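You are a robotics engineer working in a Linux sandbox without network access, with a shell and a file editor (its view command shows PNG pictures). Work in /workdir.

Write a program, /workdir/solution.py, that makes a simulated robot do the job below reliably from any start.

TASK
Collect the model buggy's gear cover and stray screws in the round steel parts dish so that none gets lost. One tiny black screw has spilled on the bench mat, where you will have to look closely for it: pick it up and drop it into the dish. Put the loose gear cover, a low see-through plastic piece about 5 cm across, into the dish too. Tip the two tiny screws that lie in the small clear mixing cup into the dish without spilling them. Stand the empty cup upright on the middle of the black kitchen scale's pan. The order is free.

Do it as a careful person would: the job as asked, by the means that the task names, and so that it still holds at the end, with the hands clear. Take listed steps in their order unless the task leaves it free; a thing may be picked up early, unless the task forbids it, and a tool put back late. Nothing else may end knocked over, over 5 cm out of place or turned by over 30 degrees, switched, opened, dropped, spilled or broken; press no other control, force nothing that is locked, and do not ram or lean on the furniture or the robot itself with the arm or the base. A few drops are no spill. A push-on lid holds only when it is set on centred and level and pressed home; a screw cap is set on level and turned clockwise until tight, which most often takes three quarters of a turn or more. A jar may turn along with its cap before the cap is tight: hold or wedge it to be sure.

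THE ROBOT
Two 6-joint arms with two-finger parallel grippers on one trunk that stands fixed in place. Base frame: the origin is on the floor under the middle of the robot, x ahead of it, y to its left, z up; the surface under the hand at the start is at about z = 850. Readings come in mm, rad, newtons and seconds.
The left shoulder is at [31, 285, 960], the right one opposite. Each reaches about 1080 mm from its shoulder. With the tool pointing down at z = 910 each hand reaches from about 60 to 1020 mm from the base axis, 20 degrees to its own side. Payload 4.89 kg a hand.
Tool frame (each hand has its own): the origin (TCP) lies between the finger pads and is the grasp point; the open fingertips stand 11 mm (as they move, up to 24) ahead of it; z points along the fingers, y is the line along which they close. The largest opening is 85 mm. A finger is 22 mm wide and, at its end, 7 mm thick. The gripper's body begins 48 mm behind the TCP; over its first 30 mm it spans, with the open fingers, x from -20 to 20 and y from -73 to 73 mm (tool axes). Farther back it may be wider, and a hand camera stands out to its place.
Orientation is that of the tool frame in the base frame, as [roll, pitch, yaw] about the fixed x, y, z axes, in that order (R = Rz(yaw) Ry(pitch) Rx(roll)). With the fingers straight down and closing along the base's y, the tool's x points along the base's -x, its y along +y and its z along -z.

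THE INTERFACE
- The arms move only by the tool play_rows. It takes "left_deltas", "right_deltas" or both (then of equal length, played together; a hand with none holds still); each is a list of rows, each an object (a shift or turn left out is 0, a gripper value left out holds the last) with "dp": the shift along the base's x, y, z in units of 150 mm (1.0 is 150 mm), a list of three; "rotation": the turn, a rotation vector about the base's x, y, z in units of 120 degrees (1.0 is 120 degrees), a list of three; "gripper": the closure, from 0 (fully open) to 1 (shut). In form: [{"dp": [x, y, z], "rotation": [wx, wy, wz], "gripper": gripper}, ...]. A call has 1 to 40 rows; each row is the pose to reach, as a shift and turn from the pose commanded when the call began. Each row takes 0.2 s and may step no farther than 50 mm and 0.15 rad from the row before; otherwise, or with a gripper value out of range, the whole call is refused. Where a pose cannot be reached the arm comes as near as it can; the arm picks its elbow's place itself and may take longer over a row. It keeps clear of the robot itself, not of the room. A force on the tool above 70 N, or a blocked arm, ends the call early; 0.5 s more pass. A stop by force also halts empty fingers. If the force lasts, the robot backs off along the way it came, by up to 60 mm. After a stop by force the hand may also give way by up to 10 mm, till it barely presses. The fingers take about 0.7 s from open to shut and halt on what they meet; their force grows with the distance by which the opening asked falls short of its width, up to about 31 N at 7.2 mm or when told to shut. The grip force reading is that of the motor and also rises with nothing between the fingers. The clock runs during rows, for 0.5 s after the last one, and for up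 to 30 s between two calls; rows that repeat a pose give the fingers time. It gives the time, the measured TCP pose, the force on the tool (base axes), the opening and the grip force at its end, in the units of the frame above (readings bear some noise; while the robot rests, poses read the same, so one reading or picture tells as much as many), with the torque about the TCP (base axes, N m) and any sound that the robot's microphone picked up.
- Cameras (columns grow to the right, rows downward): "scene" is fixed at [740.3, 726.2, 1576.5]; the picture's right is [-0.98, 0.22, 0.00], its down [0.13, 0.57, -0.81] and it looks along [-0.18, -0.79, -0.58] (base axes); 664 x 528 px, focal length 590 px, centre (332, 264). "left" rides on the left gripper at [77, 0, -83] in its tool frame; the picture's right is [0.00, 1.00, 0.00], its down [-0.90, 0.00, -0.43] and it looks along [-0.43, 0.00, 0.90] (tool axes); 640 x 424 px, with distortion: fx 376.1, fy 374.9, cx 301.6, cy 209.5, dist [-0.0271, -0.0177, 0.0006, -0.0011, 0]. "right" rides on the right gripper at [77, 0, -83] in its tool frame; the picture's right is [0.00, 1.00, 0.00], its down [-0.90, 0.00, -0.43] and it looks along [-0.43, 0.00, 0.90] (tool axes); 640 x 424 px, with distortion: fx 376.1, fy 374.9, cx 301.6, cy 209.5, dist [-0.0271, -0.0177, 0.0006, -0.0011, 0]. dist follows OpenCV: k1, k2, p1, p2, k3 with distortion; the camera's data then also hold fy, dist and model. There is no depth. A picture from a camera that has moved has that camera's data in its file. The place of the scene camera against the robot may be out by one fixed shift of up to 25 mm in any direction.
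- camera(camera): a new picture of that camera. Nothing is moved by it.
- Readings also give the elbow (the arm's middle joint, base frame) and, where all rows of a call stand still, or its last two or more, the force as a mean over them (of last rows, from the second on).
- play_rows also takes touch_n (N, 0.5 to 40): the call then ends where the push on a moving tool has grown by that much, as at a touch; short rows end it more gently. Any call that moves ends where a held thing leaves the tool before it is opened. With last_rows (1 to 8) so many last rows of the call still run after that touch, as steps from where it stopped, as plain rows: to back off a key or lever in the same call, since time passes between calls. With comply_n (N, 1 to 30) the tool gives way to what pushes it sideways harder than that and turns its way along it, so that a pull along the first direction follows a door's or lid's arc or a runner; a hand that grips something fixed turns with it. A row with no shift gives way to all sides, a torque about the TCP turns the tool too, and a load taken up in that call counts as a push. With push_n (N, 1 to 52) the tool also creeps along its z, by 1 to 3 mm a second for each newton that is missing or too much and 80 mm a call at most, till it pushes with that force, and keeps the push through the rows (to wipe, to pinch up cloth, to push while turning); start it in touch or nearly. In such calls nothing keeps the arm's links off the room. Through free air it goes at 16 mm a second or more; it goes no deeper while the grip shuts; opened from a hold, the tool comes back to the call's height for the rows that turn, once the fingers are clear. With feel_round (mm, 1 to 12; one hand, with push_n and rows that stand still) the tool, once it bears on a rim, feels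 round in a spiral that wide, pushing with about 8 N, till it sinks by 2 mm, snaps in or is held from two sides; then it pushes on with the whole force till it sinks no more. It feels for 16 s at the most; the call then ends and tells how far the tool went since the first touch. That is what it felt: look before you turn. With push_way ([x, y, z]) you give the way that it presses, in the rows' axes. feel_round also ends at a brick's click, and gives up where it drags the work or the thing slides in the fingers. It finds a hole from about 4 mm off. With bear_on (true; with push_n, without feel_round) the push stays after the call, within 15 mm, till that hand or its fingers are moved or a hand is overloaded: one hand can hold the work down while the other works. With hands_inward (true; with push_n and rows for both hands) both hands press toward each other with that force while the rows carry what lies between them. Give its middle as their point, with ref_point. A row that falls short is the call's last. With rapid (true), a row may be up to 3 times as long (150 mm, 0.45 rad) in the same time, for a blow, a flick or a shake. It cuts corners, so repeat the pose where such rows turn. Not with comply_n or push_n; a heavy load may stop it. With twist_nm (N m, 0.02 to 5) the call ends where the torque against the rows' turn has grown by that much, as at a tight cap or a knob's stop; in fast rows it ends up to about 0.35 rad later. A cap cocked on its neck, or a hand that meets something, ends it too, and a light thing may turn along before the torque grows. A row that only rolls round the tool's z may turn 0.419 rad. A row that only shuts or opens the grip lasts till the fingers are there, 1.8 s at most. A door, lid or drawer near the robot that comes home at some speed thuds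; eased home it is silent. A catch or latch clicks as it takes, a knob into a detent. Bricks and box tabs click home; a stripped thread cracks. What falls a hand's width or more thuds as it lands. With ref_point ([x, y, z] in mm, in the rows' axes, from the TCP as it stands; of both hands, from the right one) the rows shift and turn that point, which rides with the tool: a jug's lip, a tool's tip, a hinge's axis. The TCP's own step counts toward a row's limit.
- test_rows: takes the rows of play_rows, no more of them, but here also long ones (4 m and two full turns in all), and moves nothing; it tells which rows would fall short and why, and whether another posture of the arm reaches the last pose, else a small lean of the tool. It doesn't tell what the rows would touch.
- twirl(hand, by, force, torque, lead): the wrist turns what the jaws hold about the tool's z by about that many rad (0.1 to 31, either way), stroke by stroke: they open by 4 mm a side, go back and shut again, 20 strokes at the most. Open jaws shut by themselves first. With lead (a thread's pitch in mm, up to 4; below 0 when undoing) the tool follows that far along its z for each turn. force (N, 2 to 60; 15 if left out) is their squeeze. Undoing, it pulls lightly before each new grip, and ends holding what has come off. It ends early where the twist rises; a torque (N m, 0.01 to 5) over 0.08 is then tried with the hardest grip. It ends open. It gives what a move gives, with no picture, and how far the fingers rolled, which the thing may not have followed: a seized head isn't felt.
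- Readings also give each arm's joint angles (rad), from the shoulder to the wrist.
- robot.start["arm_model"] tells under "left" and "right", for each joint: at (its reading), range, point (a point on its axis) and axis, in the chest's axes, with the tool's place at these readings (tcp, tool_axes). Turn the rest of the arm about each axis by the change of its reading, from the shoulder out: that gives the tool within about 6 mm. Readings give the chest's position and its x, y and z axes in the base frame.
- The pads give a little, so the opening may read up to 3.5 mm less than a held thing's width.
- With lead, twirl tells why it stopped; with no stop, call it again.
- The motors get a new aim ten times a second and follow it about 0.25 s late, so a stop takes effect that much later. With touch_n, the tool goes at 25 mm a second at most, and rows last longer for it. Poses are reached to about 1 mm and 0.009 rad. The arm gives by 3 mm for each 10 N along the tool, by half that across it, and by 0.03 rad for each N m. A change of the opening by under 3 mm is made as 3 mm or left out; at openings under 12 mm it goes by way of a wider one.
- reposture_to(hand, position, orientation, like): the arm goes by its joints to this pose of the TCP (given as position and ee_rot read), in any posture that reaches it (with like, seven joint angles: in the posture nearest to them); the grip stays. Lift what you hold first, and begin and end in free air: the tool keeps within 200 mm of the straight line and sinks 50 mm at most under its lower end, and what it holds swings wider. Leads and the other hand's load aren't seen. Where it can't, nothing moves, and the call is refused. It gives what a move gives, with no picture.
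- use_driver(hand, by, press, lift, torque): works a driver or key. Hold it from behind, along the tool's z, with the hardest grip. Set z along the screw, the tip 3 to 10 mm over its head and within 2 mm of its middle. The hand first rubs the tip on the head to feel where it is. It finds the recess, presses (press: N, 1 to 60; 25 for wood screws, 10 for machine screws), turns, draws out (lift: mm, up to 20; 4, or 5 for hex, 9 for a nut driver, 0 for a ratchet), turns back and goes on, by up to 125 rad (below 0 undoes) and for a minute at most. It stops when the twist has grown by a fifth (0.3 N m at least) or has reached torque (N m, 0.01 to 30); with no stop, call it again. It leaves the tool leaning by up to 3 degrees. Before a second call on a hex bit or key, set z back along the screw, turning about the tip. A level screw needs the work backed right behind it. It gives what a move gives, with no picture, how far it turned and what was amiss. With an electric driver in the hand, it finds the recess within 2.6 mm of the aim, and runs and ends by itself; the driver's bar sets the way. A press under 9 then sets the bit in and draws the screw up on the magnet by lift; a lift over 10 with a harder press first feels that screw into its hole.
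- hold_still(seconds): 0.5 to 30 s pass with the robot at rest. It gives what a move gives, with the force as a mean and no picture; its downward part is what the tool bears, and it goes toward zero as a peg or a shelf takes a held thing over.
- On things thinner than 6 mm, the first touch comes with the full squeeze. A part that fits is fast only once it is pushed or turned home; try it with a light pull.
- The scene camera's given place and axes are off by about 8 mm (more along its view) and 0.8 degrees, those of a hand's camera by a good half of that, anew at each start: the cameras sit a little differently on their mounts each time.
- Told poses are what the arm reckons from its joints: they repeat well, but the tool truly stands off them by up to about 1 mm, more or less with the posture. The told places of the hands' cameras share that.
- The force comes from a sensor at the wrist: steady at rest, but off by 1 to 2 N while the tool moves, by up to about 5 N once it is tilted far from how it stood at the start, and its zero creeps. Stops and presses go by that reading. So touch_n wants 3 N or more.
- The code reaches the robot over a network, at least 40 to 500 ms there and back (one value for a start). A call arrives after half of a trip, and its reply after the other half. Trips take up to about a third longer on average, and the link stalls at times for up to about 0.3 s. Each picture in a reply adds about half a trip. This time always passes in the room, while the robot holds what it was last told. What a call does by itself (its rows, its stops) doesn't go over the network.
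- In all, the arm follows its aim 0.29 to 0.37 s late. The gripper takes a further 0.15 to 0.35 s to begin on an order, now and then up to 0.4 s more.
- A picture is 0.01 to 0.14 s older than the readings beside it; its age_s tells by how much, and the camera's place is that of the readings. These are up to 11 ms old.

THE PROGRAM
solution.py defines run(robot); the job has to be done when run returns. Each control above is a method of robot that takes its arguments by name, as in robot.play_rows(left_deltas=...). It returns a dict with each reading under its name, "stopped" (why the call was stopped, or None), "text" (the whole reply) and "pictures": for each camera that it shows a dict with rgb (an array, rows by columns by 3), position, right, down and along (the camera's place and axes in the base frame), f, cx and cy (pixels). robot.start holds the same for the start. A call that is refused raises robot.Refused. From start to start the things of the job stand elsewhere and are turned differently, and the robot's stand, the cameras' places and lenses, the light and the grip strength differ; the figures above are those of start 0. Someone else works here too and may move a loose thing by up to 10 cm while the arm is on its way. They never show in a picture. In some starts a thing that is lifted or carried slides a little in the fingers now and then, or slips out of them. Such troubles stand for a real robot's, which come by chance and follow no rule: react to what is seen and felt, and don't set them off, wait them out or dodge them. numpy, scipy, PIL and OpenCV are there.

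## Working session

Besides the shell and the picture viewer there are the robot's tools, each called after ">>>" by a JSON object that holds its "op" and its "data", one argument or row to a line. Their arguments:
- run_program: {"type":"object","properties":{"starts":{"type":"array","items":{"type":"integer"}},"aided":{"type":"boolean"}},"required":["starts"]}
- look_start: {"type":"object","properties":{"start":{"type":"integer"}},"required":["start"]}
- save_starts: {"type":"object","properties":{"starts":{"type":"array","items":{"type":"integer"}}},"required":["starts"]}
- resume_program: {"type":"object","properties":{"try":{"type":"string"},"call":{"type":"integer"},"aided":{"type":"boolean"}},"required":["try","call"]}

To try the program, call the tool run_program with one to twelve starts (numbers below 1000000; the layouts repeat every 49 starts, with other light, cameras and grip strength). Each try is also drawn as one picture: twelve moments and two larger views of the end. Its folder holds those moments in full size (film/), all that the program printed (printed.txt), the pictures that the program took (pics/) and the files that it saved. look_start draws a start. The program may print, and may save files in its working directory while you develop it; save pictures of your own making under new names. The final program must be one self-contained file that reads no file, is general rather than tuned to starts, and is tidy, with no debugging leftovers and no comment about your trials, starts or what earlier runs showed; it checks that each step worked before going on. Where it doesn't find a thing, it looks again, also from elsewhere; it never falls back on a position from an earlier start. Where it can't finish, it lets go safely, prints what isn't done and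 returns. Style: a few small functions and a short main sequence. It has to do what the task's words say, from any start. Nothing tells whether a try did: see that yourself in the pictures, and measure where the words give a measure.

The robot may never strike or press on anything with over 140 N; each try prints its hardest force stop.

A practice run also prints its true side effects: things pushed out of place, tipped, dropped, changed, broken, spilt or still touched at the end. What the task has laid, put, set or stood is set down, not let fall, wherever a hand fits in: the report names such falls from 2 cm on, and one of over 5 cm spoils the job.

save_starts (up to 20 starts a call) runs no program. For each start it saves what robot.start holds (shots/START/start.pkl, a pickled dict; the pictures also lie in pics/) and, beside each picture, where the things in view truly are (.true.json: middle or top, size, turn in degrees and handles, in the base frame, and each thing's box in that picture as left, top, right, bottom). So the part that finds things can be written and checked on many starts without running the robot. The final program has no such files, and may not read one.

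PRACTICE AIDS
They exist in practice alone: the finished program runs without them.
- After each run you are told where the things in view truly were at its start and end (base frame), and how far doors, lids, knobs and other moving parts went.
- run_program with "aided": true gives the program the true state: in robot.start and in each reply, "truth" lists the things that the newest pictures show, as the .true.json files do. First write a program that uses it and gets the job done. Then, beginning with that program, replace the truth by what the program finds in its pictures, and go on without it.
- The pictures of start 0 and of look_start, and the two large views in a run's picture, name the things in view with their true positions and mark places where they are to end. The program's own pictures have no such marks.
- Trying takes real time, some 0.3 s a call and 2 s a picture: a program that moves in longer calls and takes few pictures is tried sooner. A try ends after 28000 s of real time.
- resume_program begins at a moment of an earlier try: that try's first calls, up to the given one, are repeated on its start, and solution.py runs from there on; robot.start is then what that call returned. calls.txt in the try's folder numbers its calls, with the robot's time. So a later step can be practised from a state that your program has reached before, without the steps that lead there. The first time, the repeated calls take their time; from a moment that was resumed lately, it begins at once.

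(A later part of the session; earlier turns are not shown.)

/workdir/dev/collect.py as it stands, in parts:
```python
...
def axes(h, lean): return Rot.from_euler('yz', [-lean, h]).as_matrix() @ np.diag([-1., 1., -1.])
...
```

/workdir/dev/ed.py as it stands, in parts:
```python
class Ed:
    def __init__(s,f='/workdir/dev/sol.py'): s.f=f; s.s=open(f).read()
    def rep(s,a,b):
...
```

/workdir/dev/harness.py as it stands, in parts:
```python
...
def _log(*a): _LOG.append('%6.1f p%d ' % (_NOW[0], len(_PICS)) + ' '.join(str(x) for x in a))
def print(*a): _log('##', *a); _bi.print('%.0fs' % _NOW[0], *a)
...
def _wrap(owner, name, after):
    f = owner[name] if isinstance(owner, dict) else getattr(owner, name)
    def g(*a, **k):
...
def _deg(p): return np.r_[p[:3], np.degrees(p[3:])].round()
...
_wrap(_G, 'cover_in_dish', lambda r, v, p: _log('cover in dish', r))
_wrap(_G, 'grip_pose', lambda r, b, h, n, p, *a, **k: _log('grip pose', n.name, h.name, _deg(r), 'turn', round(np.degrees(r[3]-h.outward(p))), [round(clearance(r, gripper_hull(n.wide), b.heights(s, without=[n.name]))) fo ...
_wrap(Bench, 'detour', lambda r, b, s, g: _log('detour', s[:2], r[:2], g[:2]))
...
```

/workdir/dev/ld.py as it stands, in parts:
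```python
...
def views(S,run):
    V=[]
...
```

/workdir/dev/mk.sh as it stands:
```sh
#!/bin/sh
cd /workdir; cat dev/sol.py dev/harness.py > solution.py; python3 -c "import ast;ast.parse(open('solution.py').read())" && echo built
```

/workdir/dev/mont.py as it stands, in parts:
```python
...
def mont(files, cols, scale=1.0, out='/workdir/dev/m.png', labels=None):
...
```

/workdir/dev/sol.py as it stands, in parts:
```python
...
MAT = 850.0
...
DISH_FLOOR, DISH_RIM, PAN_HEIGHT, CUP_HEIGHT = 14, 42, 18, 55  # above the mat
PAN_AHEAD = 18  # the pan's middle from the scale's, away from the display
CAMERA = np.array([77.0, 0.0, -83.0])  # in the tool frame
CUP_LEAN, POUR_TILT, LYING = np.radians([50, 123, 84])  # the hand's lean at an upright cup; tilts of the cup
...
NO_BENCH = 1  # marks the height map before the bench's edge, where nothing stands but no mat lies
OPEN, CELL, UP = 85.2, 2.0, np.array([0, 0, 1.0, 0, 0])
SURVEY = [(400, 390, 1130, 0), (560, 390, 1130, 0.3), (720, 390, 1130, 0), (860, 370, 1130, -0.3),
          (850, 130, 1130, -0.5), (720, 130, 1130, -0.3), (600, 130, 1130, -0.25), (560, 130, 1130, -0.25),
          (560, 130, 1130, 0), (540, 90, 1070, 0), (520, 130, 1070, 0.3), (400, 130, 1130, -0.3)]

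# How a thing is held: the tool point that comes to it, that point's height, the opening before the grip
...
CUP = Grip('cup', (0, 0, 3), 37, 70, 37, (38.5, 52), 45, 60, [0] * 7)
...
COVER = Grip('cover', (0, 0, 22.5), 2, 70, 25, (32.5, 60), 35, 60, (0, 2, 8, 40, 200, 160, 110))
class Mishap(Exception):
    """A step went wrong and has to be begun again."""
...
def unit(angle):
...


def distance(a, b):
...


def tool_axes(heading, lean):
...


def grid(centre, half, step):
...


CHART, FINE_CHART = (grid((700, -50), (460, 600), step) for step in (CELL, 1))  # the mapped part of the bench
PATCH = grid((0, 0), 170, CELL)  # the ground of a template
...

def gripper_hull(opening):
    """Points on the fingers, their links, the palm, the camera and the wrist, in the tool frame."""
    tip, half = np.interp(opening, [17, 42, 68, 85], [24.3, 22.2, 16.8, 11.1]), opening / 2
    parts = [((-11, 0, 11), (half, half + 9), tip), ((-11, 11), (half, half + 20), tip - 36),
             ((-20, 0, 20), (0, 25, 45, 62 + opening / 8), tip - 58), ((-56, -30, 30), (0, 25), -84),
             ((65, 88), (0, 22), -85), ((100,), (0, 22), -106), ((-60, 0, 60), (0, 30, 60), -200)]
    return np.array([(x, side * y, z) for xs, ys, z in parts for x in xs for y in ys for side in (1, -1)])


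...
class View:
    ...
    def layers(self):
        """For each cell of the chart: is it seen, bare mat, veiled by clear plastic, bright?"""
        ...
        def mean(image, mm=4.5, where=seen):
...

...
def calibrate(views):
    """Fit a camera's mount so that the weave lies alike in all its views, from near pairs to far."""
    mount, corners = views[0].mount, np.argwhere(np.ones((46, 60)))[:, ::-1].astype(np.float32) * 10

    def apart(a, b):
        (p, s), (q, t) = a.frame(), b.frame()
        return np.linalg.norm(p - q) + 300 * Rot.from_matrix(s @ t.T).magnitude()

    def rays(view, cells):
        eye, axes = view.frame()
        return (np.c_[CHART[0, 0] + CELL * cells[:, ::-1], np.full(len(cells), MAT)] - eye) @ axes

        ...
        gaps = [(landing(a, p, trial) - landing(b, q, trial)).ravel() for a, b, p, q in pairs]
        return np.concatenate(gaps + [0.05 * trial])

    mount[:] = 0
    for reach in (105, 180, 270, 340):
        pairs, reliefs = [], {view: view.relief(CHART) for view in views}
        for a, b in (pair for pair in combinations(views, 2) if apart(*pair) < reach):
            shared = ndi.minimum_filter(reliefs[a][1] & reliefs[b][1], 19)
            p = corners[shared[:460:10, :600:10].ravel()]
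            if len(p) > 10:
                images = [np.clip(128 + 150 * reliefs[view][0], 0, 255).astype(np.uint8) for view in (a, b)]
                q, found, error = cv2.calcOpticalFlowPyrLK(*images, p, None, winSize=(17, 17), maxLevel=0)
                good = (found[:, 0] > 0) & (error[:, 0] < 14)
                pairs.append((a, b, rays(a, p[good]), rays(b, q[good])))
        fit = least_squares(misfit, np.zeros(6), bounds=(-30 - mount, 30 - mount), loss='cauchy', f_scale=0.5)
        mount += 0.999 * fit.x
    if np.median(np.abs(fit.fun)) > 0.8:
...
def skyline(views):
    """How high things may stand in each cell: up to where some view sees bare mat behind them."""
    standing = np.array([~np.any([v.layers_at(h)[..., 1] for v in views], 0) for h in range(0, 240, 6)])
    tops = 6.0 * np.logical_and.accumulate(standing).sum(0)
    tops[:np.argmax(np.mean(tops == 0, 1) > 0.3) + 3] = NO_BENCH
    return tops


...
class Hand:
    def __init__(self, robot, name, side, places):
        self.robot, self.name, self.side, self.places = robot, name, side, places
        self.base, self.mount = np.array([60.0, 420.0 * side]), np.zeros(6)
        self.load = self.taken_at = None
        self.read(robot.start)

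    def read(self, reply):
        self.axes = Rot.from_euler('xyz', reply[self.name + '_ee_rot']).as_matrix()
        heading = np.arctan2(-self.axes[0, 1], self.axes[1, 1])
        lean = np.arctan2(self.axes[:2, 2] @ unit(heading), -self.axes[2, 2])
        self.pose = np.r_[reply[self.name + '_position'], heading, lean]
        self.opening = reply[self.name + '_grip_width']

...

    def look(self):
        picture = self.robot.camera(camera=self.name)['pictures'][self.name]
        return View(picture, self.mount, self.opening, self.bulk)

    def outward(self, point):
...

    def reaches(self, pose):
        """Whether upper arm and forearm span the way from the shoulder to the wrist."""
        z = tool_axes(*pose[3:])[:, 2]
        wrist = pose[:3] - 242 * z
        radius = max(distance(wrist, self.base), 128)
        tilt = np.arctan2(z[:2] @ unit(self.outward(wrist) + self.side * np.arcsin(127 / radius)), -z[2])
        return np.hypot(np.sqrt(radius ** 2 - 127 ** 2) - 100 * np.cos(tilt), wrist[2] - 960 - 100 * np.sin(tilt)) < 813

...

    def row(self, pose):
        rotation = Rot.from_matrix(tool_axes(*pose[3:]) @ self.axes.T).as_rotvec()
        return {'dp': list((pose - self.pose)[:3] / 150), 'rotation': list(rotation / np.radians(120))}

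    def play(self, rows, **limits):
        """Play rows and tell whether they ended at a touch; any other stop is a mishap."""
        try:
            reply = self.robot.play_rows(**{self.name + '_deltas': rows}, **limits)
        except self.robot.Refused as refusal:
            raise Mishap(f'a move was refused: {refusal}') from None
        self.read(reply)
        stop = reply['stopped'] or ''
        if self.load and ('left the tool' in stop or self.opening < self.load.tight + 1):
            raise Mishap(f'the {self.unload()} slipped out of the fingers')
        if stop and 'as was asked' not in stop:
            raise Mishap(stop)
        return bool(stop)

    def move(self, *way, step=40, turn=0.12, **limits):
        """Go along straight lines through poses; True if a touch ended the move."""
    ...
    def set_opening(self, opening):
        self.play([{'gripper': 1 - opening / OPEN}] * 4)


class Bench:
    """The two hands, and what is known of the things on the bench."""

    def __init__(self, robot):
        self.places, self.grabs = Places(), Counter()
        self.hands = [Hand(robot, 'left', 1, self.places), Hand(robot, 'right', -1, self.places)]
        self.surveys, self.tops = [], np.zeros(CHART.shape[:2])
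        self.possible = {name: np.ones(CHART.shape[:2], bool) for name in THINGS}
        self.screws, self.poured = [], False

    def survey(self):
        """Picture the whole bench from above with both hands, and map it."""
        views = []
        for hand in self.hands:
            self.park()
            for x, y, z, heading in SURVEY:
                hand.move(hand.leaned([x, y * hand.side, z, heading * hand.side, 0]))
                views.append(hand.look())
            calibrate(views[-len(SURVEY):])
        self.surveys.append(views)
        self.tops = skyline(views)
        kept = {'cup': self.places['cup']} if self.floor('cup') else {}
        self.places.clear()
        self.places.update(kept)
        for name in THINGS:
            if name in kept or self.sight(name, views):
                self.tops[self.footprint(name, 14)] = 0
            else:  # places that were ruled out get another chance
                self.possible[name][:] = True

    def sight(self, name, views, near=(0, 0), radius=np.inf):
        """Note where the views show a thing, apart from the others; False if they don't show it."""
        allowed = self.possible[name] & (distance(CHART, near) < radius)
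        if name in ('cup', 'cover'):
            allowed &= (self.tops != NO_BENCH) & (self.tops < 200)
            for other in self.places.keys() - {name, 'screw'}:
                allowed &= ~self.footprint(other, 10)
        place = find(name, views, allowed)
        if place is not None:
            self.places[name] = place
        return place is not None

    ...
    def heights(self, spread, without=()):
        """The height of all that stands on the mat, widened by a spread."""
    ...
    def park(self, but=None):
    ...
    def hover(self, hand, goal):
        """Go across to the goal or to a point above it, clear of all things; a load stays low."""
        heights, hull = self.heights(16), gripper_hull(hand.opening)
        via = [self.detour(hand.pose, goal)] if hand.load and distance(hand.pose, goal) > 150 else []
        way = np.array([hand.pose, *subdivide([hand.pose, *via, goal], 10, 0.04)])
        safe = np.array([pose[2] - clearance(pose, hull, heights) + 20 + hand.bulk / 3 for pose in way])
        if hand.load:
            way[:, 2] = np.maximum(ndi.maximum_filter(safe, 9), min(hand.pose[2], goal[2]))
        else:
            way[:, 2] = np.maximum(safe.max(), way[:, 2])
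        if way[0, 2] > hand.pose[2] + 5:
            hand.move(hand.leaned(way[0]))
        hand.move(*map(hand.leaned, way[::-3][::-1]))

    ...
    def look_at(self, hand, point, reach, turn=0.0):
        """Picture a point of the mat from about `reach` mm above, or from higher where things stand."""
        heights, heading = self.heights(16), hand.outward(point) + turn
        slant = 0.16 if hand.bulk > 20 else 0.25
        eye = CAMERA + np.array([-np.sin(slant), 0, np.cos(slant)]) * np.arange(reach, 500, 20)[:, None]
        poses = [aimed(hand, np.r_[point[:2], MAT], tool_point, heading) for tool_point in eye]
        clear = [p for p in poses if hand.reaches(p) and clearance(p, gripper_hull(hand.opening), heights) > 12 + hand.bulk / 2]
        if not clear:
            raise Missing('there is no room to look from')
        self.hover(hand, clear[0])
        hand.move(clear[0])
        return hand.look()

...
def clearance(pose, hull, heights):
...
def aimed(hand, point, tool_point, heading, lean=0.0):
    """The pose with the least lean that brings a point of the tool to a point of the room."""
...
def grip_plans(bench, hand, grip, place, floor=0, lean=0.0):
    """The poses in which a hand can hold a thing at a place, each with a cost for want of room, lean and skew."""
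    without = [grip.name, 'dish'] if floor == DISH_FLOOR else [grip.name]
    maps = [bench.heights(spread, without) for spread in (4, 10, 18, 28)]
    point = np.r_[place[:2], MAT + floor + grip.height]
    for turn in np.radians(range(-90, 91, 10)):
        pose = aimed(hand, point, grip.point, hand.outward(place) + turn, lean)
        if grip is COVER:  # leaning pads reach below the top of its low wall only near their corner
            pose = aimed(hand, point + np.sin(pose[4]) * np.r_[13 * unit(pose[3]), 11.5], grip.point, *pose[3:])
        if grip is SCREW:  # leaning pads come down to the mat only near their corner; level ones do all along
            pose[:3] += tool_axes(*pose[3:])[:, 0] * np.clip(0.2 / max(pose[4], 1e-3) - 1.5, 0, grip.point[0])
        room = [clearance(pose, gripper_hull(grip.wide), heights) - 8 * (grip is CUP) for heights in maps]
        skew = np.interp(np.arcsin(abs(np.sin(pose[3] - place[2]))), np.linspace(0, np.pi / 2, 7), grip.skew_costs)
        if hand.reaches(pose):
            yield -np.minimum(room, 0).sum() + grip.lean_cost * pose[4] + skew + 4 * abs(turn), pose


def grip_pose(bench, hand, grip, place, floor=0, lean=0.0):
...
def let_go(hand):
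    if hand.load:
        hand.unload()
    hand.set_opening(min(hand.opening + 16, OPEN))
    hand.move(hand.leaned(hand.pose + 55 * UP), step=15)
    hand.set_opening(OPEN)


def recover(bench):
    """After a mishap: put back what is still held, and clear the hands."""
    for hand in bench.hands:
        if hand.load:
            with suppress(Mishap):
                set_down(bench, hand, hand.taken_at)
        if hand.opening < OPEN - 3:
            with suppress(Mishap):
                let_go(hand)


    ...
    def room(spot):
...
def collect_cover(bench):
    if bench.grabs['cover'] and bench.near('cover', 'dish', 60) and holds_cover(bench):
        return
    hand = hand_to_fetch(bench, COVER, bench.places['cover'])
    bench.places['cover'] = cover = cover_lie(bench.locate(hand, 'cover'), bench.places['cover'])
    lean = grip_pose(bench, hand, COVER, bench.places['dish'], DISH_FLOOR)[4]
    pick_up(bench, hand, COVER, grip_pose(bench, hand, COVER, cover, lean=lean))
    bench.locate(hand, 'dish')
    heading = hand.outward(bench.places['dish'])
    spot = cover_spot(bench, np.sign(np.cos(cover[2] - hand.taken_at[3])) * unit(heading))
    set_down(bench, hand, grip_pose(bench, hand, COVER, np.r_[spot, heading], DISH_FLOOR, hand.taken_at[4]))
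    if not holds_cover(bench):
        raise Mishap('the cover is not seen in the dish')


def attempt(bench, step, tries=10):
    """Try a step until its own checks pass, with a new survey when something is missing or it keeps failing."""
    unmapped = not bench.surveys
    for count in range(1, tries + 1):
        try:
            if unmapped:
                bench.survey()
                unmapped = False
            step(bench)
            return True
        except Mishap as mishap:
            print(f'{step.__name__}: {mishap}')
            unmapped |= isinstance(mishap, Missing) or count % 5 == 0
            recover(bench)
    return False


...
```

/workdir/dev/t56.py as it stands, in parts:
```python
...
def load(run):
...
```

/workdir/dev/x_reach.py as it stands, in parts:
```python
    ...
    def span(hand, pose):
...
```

View /workdir/dev/m.png

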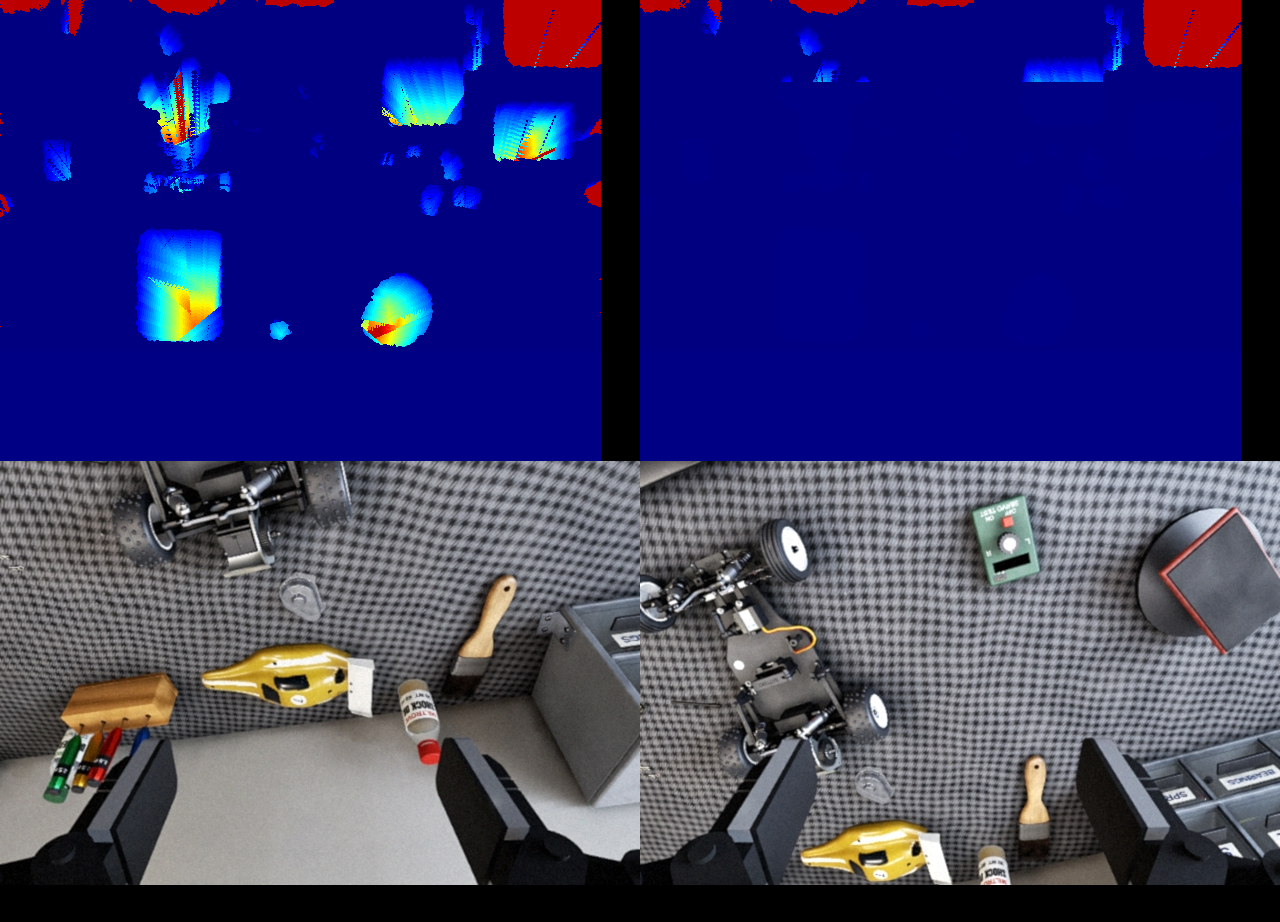

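```bash
cd /workdir && python3 - <<'E'
import pickle,numpy as np
P=pickle.load(open('runs/047_start45/views.pkl','rb'))
T={}
for p in P:
    for t in p['truth'] or []:
        c=t.get('centre',t.get('top')); T[t['name'],tuple(np.round(c,-1))]=t
for k,t in sorted(T.items(),key=lambda k:k[0][1]):
    c=t.get('centre',t.get('top'))
    if c[0]>900 or 'bugg' in k[0] or 'chass' in k[0]: print(k[0],c,t.get('size'),t.get('yaw'),t.get('foot_top_z'))
E
ls runs/044_start45/film; python3 - <<'E'
import sys,cv2,glob
sys.path.insert(0,'/workdir/dev')
from mont import mont
fs=sorted(glob.glob('/workdir/runs/044_start45/film/*.png'))
ims=[cv2.imread(fs[i]) for i in (7,9,11)]
print(ims[0].shape)
mont([cv2.resize(im[60:300,340:640],None,fx=2,fy=2,interpolation=cv2.INTER_CUBIC) for im in ims]+[cv2.resize(cv2.imread('/workdir/shots/48/pics/000_scene.png')[60:300,340:640],None,fx=2,fy=2,interpolation=cv2.INTER_CUBIC)],2,1.0)
E
```

```text
model buggy [895.0, 179.0, 893.0] [92.0, 250.0, 65.0] -88.0 [860.0, 926.0]
antenna tube [907.0, 62.0, 852.0] [4.0, 4.0, 58.0] -111.0 [849.0, 854.0]
motor screw [923.0, -45.0, 852.0] [4.0, 4.0, 5.0] 37.0 [849.0, 855.0]
run-in voltage dial [944.0, -299.0, 884.0] None None None
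run-in stand switch [942.0, -248.0, 880.0] None None None
rear suspension arm [959.0, 133.0, 878.0] None None None
rear suspension arm [956.0, 228.0, 878.0] None None None
spiked rear wheel [963.0, 254.0, 880.0] [59.0, 59.0, 28.0] 5.0 [850.0, 910.0]
motor run-in stand [970.0, -295.0, 871.0] [150.0, 110.0, 43.0] -90.0 [850.0, 893.0]
body clip [970.0, -60.0, 850.0] [5.0, 1.0, 15.0] 165.0 [850.0, 851.0]
spiked rear wheel [967.0, 105.0, 880.0] [59.0, 59.0, 28.0] 0.0 [850.0, 909.0]
wheel nut [967.0, 98.0, 880.0] [6.0, 6.0, 4.0] 0.0 [876.0, 883.0]
body clip [985.0, -54.0, 850.0] [5.0, 1.0, 15.0] 169.0 [850.0, 851.0]
spur gear [985.0, 203.0, 897.0] None None None
motor plate [989.0, 198.0, 889.0] None None None
54-tooth spur gear [1040.0, -395.0, 852.0] [30.0, 30.0, 5.0] -90.0 [850.0, 855.0]
clear gear cover [1078.0, 212.0, 858.0] [54.0, 46.0, 17.0] -25.0 [850.0, 867.0]
hex driver [1168.0, -27.0, 922.0] [15.0, 16.0, 128.0] -90.0 [857.0, 986.0]
00_0s.png
01_26s.png
02_63s.png
03_118s.png
04_153s.png
05_219s.png
06_274s.png
07_378s.png
08_473s.png
09_582s.png
10_809s.png
11_865s.png
(400, 640, 3)
```

View /workdir/dev/m.png

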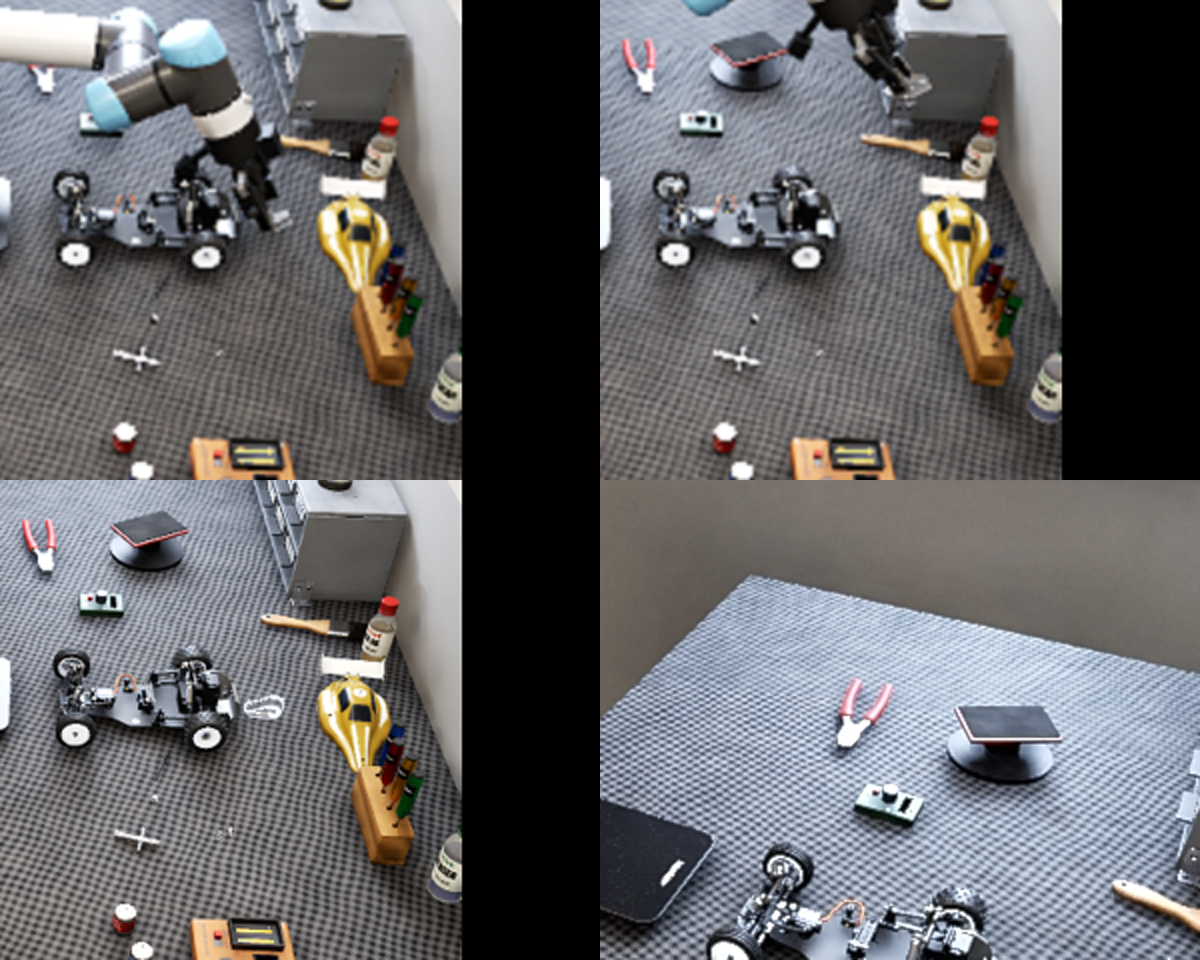

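```bash
cd /workdir && cp dev/sol.py dev/sol_044.py && python3 - <<'E'
import pickle
st=pickle.load(open('shots/40/start.pkl','rb'))
print([j['range'] for j in st['arm_model']['left']['joints']] if 'joints' in st['arm_model']['left'] else st['arm_model']['left'])
E
python3 - <<'E'
p='/workdir/dev/sol.py'; s=open(p).read()
def rep(a,b,n=1):
    global s
    assert s.count(a)==n,(a,s.count(a)); s=s.replace(a,b)
rep("""CAMERA = np.array""","""SHELF_BACK, SHELF_HEIGHT = 610, 500  # the shelf's front behind the bench's edge; its underside above the mat
CAMERA = np.array""")
rep("""SURVEY = [(400, 390, 1130, 0), (560, 390, 1130, 0.3), (720, 390, 1130, 0), (860, 370, 1130, -0.3),
          (850, 130, 1130, -0.5), (720, 130, 1130, -0.3), (600, 130, 1130, -0.25), (560, 130, 1130, -0.25),
          (560, 130, 1130, 0), (540, 90, 1070, 0), (520, 130, 1070, 0.3), (400, 130, 1130, -0.3)]
""","""
# Where the left hand stops to picture the bench: behind its edge, to the side, height and heading.
SURVEY = [(-20, 390, 1130, 0), (140, 390, 1130, 0.3), (300, 390, 1130, 0), (430, 370, 1130, -0.3), (410, 400, 1130, -1.1),
          (420, 130, 1130, -0.5), (300, 130, 1130, -0.3), (180, 130, 1130, -0.25), (140, 130, 1130, -0.25),
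          (140, 130, 1130, 0), (120, 90, 1070, 0), (100, 130, 1070, 0.3), (-20, 130, 1130, -0.3)]
""")
rep("grid((700, -50), (460, 600), step)","grid((680, -50), (560, 600), step)")
rep("""    mount, corners = views[0].mount, np.argwhere(np.ones((46, 60)))[:, ::-1].astype(np.float32) * 10
""","""    mount = views[0].mount
""")
rep("""p = corners[shared[:460:10, :600:10].ravel()]""","""p = np.argwhere(shared[::10, ::10])[:, ::-1].astype(np.float32) * 10""")
rep("""    tops = 6.0 * np.logical_and.accumulate(standing).sum(0)
    tops[:np.argmax(np.mean(tops == 0, 1) > 0.3) + 3] = NO_BENCH
    return tops
""","""    return 6.0 * np.logical_and.accumulate(standing).sum(0)


def front_edge(views):
    \"\"\"The x at which the mat begins.\"\"\"
    seen, bare = sum(view.layers[..., :2].sum(1) for view in views).T
    if not np.any(bare > 0.3 * seen + 20):
        raise Mishap('the mat is not seen')
    return CHART[np.argmax(bare > 0.3 * seen + 20), 0, 0]
""")
rep("""        self.load = self.taken_at = None
        self.read""","""        self.load = self.taken_at = None
        self.facing, self.shelf, self.knocks = 1, np.inf, 0
        self.read""")
rep("""reply[self.name + '_ee_rot']).as_matrix()
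""","""reply[self.name + '_ee_rot']).as_matrix() * [self.facing, self.facing, 1]
""")
rep("""    def look(self):
""","""    def hull(self, opening=None):
        return gripper_hull(opening or self.opening) * [self.facing, 1, 1]

    def look(self):
""")
a=s.index("    def reaches(self, pose):"); b=s.index("    def row(self, pose):")
s=s[:a]+'''    def span(self, pose):
        """The way from the shoulder to the wrist, which upper arm and forearm have to span."""
        wrist, z = wrist_place(pose), tool_axes(*pose[3:])[:, 2]
        radius = max(distance(wrist, self.base), 128)
        tilt = np.arctan2(z[:2] @ unit(self.outward(wrist) + self.side * np.arcsin(127 / radius)), -z[2])
        return np.hypot(np.sqrt(radius ** 2 - 127 ** 2) - 100 * np.cos(tilt), wrist[2] - 960 - 100 * np.sin(tilt))

    def reaches(self, pose):
        """Whether the arm is long enough for a pose, and its wrist stays before or below the shelf."""
        x, _, z = wrist_place(pose) + 80
        return self.span(pose) < 813 and (x < self.shelf or z < MAT + SHELF_HEIGHT)

    def leaned(self, pose):
        """The pose with as much more lean outward as the arm needs to reach it, or at last drawn in."""
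        pose = np.array(pose, float)
        while not self.reaches(pose):
            turn = pose[3] - self.outward(pose)
            if abs(turn) > 0.9:
                pose[3] -= 0.04 * np.sign(turn)
            elif pose[4] < 0.6:
                pose[4] += 0.02
            else:
                pose[:2] -= 3 * unit(self.outward(pose))
        return pose

'''+s[b:]
rep("""        if stop and 'as was asked' not in stop:
            raise""","""        if stop and 'as was asked' not in stop:
            self.knocks += 1
            raise""")
rep("""        self.play([{'gripper': 1 - opening / OPEN}] * 4)
""","""        self.play([{'gripper': 1 - opening / OPEN}] * 4)

    def face(self, facing):
        \"\"\"Roll the hand so that its camera rides behind the fingers (1) or ahead of them (-1).\"\"\"
        if facing != self.facing:
            self.facing, roll = facing, self.axes[:, 2] * facing * self.side * 180 / 120
            self.play([{'rotation': list(part * roll)} for part in np.linspace(0, 1, 25)[1:]])
""")
rep("""def gripper_hull(opening):""","""def wrist_place(pose):
    return pose[:3] - 242 * tool_axes(*pose[3:])[:, 2]


def gripper_hull(opening):""")
rep("""        self.surveys, self.tops = [], np.zeros(CHART.shape[:2])""","""        self.surveys, self.tops, self.edge = [], np.zeros(CHART.shape[:2]), None""")
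rep("""        views = []
        for hand in self.hands:
            self.park()
            for x, y, z, heading in SURVEY:
                hand.move(hand.leaned([x, y * hand.side, z, heading * hand.side, 0]))
""","""        self.park()
        views, self.edge = [], front_edge([hand.look() for hand in self.hands])
        for hand in self.hands:
            self.park()
            hand.shelf = self.edge + SHELF_BACK
            for x, y, z, heading in SURVEY:
                hand.move(hand.leaned([max(self.edge + x, 280), y * hand.side, z, heading * hand.side, 0]))
""")
rep("""        self.tops = skyline(views)
""","""        self.tops = np.where(CHART[..., 0] > self.edge + 6, skyline(views), NO_BENCH)
""")
rep("""        allowed = self.possible[name] & (distance(CHART, near) < radius)
        if name in ('cup', 'cover'):
            allowed &= (self.tops != NO_BENCH) & (self.tops < 200)
""","""        small = name in ('cup', 'cover')
        allowed = self.possible[name] & (distance(CHART, near) < radius) & (CHART[..., 0] > self.edge + (6 if small else 36))
        if small:
            allowed &= self.tops < 200
""")
rep("heights, hull = self.heights(16), gripper_hull(hand.opening)","heights, hull = self.heights(16), hand.hull()")
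rep("""poses = [aimed(hand, np.r_[point[:2], MAT], tool_point, heading) for tool_point in eye]""","""poses = [aimed(hand, np.r_[point[:2], MAT], tool_point, heading) for tool_point in eye * [hand.facing, 1, 1]]""")
rep("clearance(p, gripper_hull(hand.opening), heights)","clearance(p, hand.hull(), heights)")
rep("clearance(pose, gripper_hull(grip.wide), heights) - 8 * (grip is CUP) for heights in maps]","clearance(pose, hand.hull(grip.wide), heights) - 8 * (grip is CUP) for heights in maps]\n        room.append(hand.span(pose) - 210)")
rep("""    hand.move(hand.leaned(hand.pose + 55 * UP), step=15)
    hand.set_opening(OPEN)
""","""    hand.move(hand.leaned(hand.pose + 55 * UP), step=15)
    hand.set_opening(OPEN)
    hand.face(1)
""")
rep("""    \"\"\"After a mishap: put back what is still held, and clear the hands.\"\"\"
""","""    \"\"\"After a mishap: put back what is still held, or else lower it where it is, and clear the hands.\"\"\"
""")
rep("""        if hand.opening < OPEN - 3:
""","""        if hand.load:
            with suppress(Mishap):
                hand.move(np.r_[hand.pose[:2], hand.taken_at[2], hand.pose[3:]], step=5, touch_n=4)
        if hand.opening < OPEN - 3 or hand.facing < 0:
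""")
rep("""    lean = grip_pose(bench, hand, COVER, bench.places['dish'], DISH_FLOOR)[4]
""","""    if grip_pose(bench, hand, COVER, cover)[4] > 0.25:  # else the camera would hang low over what stands before it
        hand.face(-1)
    lean = grip_pose(bench, hand, COVER, bench.places['dish'], DISH_FLOOR)[4]
""")
rep("""    for count in range(1, tries + 1):
        try:""","""    for count in range(1, tries + 1):
        if sum(hand.knocks for hand in bench.hands) > 1:  # something unseen is in the arms' way
            break
        try:""")
open(p,'w').write(s)
h=open('/workdir/dev/harness.py').read()
h=h.replace("gripper_hull(n.wide)","h.hull(n.wide)")
h+="_wrap(_G, 'front_edge', lambda r, v: _log('edge', r))\n_wrap(Hand, 'face', lambda r, h, f: (f < 0 or h.pose[4] > 0.24) and _log('face', f, _deg(h.pose), h.robot.last[h.name + '_joint angles']))\n"
h+="_wrap(Bench, 'hover', lambda r, b, h, g: h.pose[0] > 800 and _log('hover', _deg(h.pose)))\n"
open('/workdir/dev/harness.py','w').write(h)
E
sh dev/mk.sh
```

```text
{'at': [0.3475, -0.0363, 0.0, 1.39382, 1.35979, 1.57115, 0.34627], 'range': [[-2.96706, 2.96706], [-1.65806, 1.95477], [0.0, 0.0], [0.03491, 2.86234], [-1.15192, 4.76475], [-2.96706, 2.96706], [-3.05433, 3.05433]], 'point': [[60.0, 420.0, 0.0], [13.0, 290.2, 0.0], [13.0, 290.2, 0.0], [43.1, 418.7, 424.7], [403.4, 288.2, 507.7], [360.1, 168.8, 507.7], [454.4, 134.7, 407.9]], 'axis': [[0.0, 0.0, -1.0], [0.3405, 0.9402, 0.0], [0.0, 0.0, 0.0], [0.3405, 0.9402, 0.0], [-0.3405, -0.9402, 0.0], [0.9402, -0.3405, 0.0022], [-0.0022, 0.0004, 1.0]], 'slides': [False, False, False, False, False, False, False], 'tcp': [454.7, 134.7, 265.9], 'tool_axes': [[-1.0, 0.0011, -0.0022], [0.0011, 1.0, -0.0004], [0.0022, -0.0004, -1.0]]}
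built
```

>>> {"op": "run_program", "data": {
  "starts": [40,45,44],
  "aided": true
}}

```text
start 40: the program ran to its end; ended at 1591 s after 762 calls; force stops 0; side effects: none; picture: runs/048_start40/film.png
truly, at the start (base frame, mm): steel parts dish middle [290.0, -297.0, 871.0], turned -121.0 degrees; clear gear cover middle [878.0, -56.0, 858.0], turned 44.0 degrees; mixing cup middle [382.0, 125.0, 878.0], turned -63.0 degrees; kitchen scale pan top [358.0, 290.0, 868.0], turned -90.0 degrees; battery pack middle [510.0, -210.0, 858.0], turned -102.0 degrees; brushed motor middle [605.0, -175.0, 866.0], turned -90.0 degrees; battery pack middle [515.0, -280.0, 858.0], turned -10.0 degrees; battery pack middle [580.0, -250.0, 858.0], turned -82.0 degrees; brushed motor middle [590.0, -120.0, 866.0], turned -90.0 degrees; run-in voltage dial middle [694.0, -199.0, 884.0], turned to 0.0 degrees (shut 0.0, open 90.0); run-in stand switch middle [691.0, -148.0, 880.0], slid to 0.0 (shut 0.0, open 8.0); ribbed front wheel middle [540.0, 200.0, 877.0], turned 0.0 degrees; front suspension arm middle [538.0, 237.0, 875.0], turned to -0.1 degrees (shut -2.0, open 11.0); charger mode dial middle [620.0, -420.0, 894.0], turned to 0.0 degrees (shut 0.0, open 90.0); tie rod middle [555.0, 232.0, 877.0], slid to -0.0 (shut -7.0, open 7.0); motor run-in stand middle [720.0, -195.0, 871.0], turned -90.0 degrees
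truly, at the end (base frame, mm): steel parts dish middle [290.0, -297.0, 871.0], turned -121.0 degrees; clear gear cover middle [878.0, -56.0, 858.0], turned 44.0 degrees; kitchen scale middle [340.0, 290.0, 859.0], turned -90.0 degrees; battery pack middle [520.0, -550.0, 858.0], turned -20.0 degrees
truly, parts that move: run-in voltage dial turns from 0 (shut) to 90 (open) degrees: 0 at the start, 0 to 0 on the way, 0 at the end; run-in stand switch slides from 0 (shut) to 8 (open) mm: 0 at the start, 0 to 0 on the way, 0 at the end; front suspension arm turns from -2 (shut) to 11 (open) degrees: -0.1 at the start, -0.1 to -0.1 on the way, -0.1 at the end; charger mode dial turns from 0 (shut) to 90 (open) degrees: 0 at the start, 0 to 0 on the way, 0 at the end; tie rod slides from -7 (shut) to 7 (open) mm: -0 at the start, -0 to -0 on the way, -0 at the end; charger start key slides from 0 (shut) to 2 (open) mm: -0 at the start, -0 to -0 on the way, -0 at the end; kitchen scale tare button slides from 0 (shut) to 2 (open) mm: -0 at the start, -0 to -0 on the way, -0 at the end; front suspension arm turns from -2 (shut) to 11 (open) degrees: -0.1 at the start, -0.1 to -0.1 on the way, -0.1 at the end
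162s collect_screw: the arm cannot reach its place
230s collect_screw: the arm cannot reach its place
298s collect_screw: the arm cannot reach its place
367s collect_screw: the arm cannot reach its place
434s collect_screw: the arm cannot reach its place
595s collect_screw: the screw slipped out of the fingers
800s collect_cover: the arm cannot reach its place
828s collect_cover: the arm cannot reach its place
856s collect_cover: the arm cannot reach its place
884s collect_cover: the arm cannot reach its place
913s collect_cover: the arm cannot reach its place
1035s collect_cover: the arm cannot reach its place
1064s collect_cover: the arm cannot reach its place
1092s collect_cover: the arm cannot reach its place
1121s collect_cover: the arm cannot reach its place
1150s collect_cover: the arm cannot reach its place
1179s collect_cover: the arm cannot reach its place
1207s collect_cover: the arm cannot reach its place
1236s collect_cover: the arm cannot reach its place
1266s collect_cover: the arm cannot reach its place
1295s collect_cover: the arm cannot reach its place
1424s collect_cover: the arm cannot reach its place
1454s collect_cover: the arm cannot reach its place
1484s collect_cover: the arm cannot reach its place
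1513s collect_cover: the arm cannot reach its place
1543s collect_cover: the arm cannot reach its place
1553s Not done: collect_cover.
end 1591s 175 pics

start 45: the program ran to its end; ended at 456 s after 222 calls; force stops 0; side effects: none; picture: runs/048_start45/film.png
truly, at the start (base frame, mm): steel parts dish middle [532.0, -238.0, 871.0], turned 40.0 degrees; clear gear cover middle [1078.0, 212.0, 858.0], turned -25.0 degrees; mixing cup middle [501.0, -9.0, 878.0], turned -161.0 degrees; kitchen scale pan top [608.0, 190.0, 868.0], turned -90.0 degrees; kitchen scale tare button middle [504.0, 135.0, 869.0], slid to -0.0 (shut 0.0, open 2.0); kitchen scale middle [590.0, 190.0, 859.0], turned -90.0 degrees
truly, at the end (base frame, mm): motor screw middle [617.0, -156.0, 866.0], turned 23.0 degrees; steel parts dish middle [586.0, -168.0, 871.0], turned 39.0 degrees; clear gear cover middle [589.0, -157.0, 873.0], turned -75.0 degrees; mixing cup middle [608.0, 189.0, 896.0], turned -156.0 degrees; cover screw middle [586.0, -198.0, 865.0], turned 54.0 degrees; cover screw middle [594.0, -182.0, 865.0], turned -90.0 degrees; kitchen scale pan top [608.0, 190.0, 868.0], turned -90.0 degrees
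truly, parts that move: kitchen scale tare button slides from 0 (shut) to 2 (open) mm: -0 at the start, -0 to -0 on the way, -0 at the end; servo tester switch slides from 0 (shut) to 8 (open) mm: 0 at the start, 0 to 0 on the way, 0 at the end; servo tester knob turns from -70 (shut) to 70 (open) degrees: -0 at the start, -0 to -0 on the way, -0 at the end; front suspension arm turns from -2 (shut) to 11 (open) degrees: -0.1 at the start, -0.1 to -0.1 on the way, -0.1 at the end; tie rod slides from -7 (shut) to 7 (open) mm: -0 at the start, -0 to -0 on the way, -0 at the end; steering bellcrank turns from -25 (shut) to 25 (open) degrees: -0 at the start, -0 to -0 on the way, -0 at the end; steering bellcrank turns from -25 (shut) to 25 (open) degrees: -0 at the start, -0 to -0 on the way, -0 at the end; front suspension arm turns from -2 (shut) to 11 (open) degrees: -0.1 at the start, -0.1 to -0.1 on the way, -0.1 at the end
139s collect_screw: the screw slipped out of the fingers
345s collect_cover: the cover slipped out of the fingers
end 456s 59 pics

start 44: the program ran to its end; ended at 387 s after 168 calls; force stops 0; side effects: none; picture: runs/048_start44/film.png
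truly, at the start (base frame, mm): steel parts dish middle [480.0, -495.0, 871.0], turned -77.0 degrees; clear gear cover middle [938.0, -194.0, 858.0], turned -87.0 degrees; mixing cup middle [561.0, -139.0, 878.0], turned -98.0 degrees; kitchen scale pan top [558.0, 140.0, 868.0], turned -90.0 degrees; kitchen scale tare button middle [454.0, 85.0, 869.0], slid to -0.0 (shut 0.0, open 2.0); battery pack middle [715.0, -430.0, 858.0], turned -10.0 degrees; battery pack middle [710.0, -360.0, 858.0], turned -102.0 degrees; kitchen scale middle [540.0, 140.0, 859.0], turned -90.0 degrees
truly, at the end (base frame, mm): steel parts dish middle [480.0, -495.0, 871.0], turned -77.0 degrees; clear gear cover middle [478.0, -476.0, 873.0], turned -50.0 degrees; mixing cup middle [558.0, 139.0, 896.0], turned -79.0 degrees; kitchen scale pan top [558.0, 140.0, 868.0], turned -90.0 degrees
truly, parts that move: kitchen scale tare button slides from 0 (shut) to 2 (open) mm: -0 at the start, -0 to -0 on the way, -0 at the end; servo tester switch slides from 0 (shut) to 8 (open) mm: 0 at the start, 0 to 0 on the way, 0 at the end; servo tester knob turns from -70 (shut) to 70 (open) degrees: -0 at the start, -0 to -0 on the way, -0 at the end; front suspension arm turns from -2 (shut) to 11 (open) degrees: -0.1 at the start, -0.1 to -0.1 on the way, -0.1 at the end; steering bellcrank turns from -25 (shut) to 25 (open) degrees: -0 at the start, -0 to -0 on the way, -0 at the end; pit stand turntable turns from 0 (shut) to 360 (open) degrees: 30 at the start, 30 to 30 on the way, 30 at the end; front suspension arm turns from -2 (shut) to 11 (open) degrees: -0.1 at the start, -0.1 to -0.1 on the way, -0.1 at the end; front suspension arm turns from -2 (shut) to 11 (open) degrees: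 -0.1 at the start, -0.1 to -0.1 on the way, -0.1 at the end
end 387s 50 pics
```

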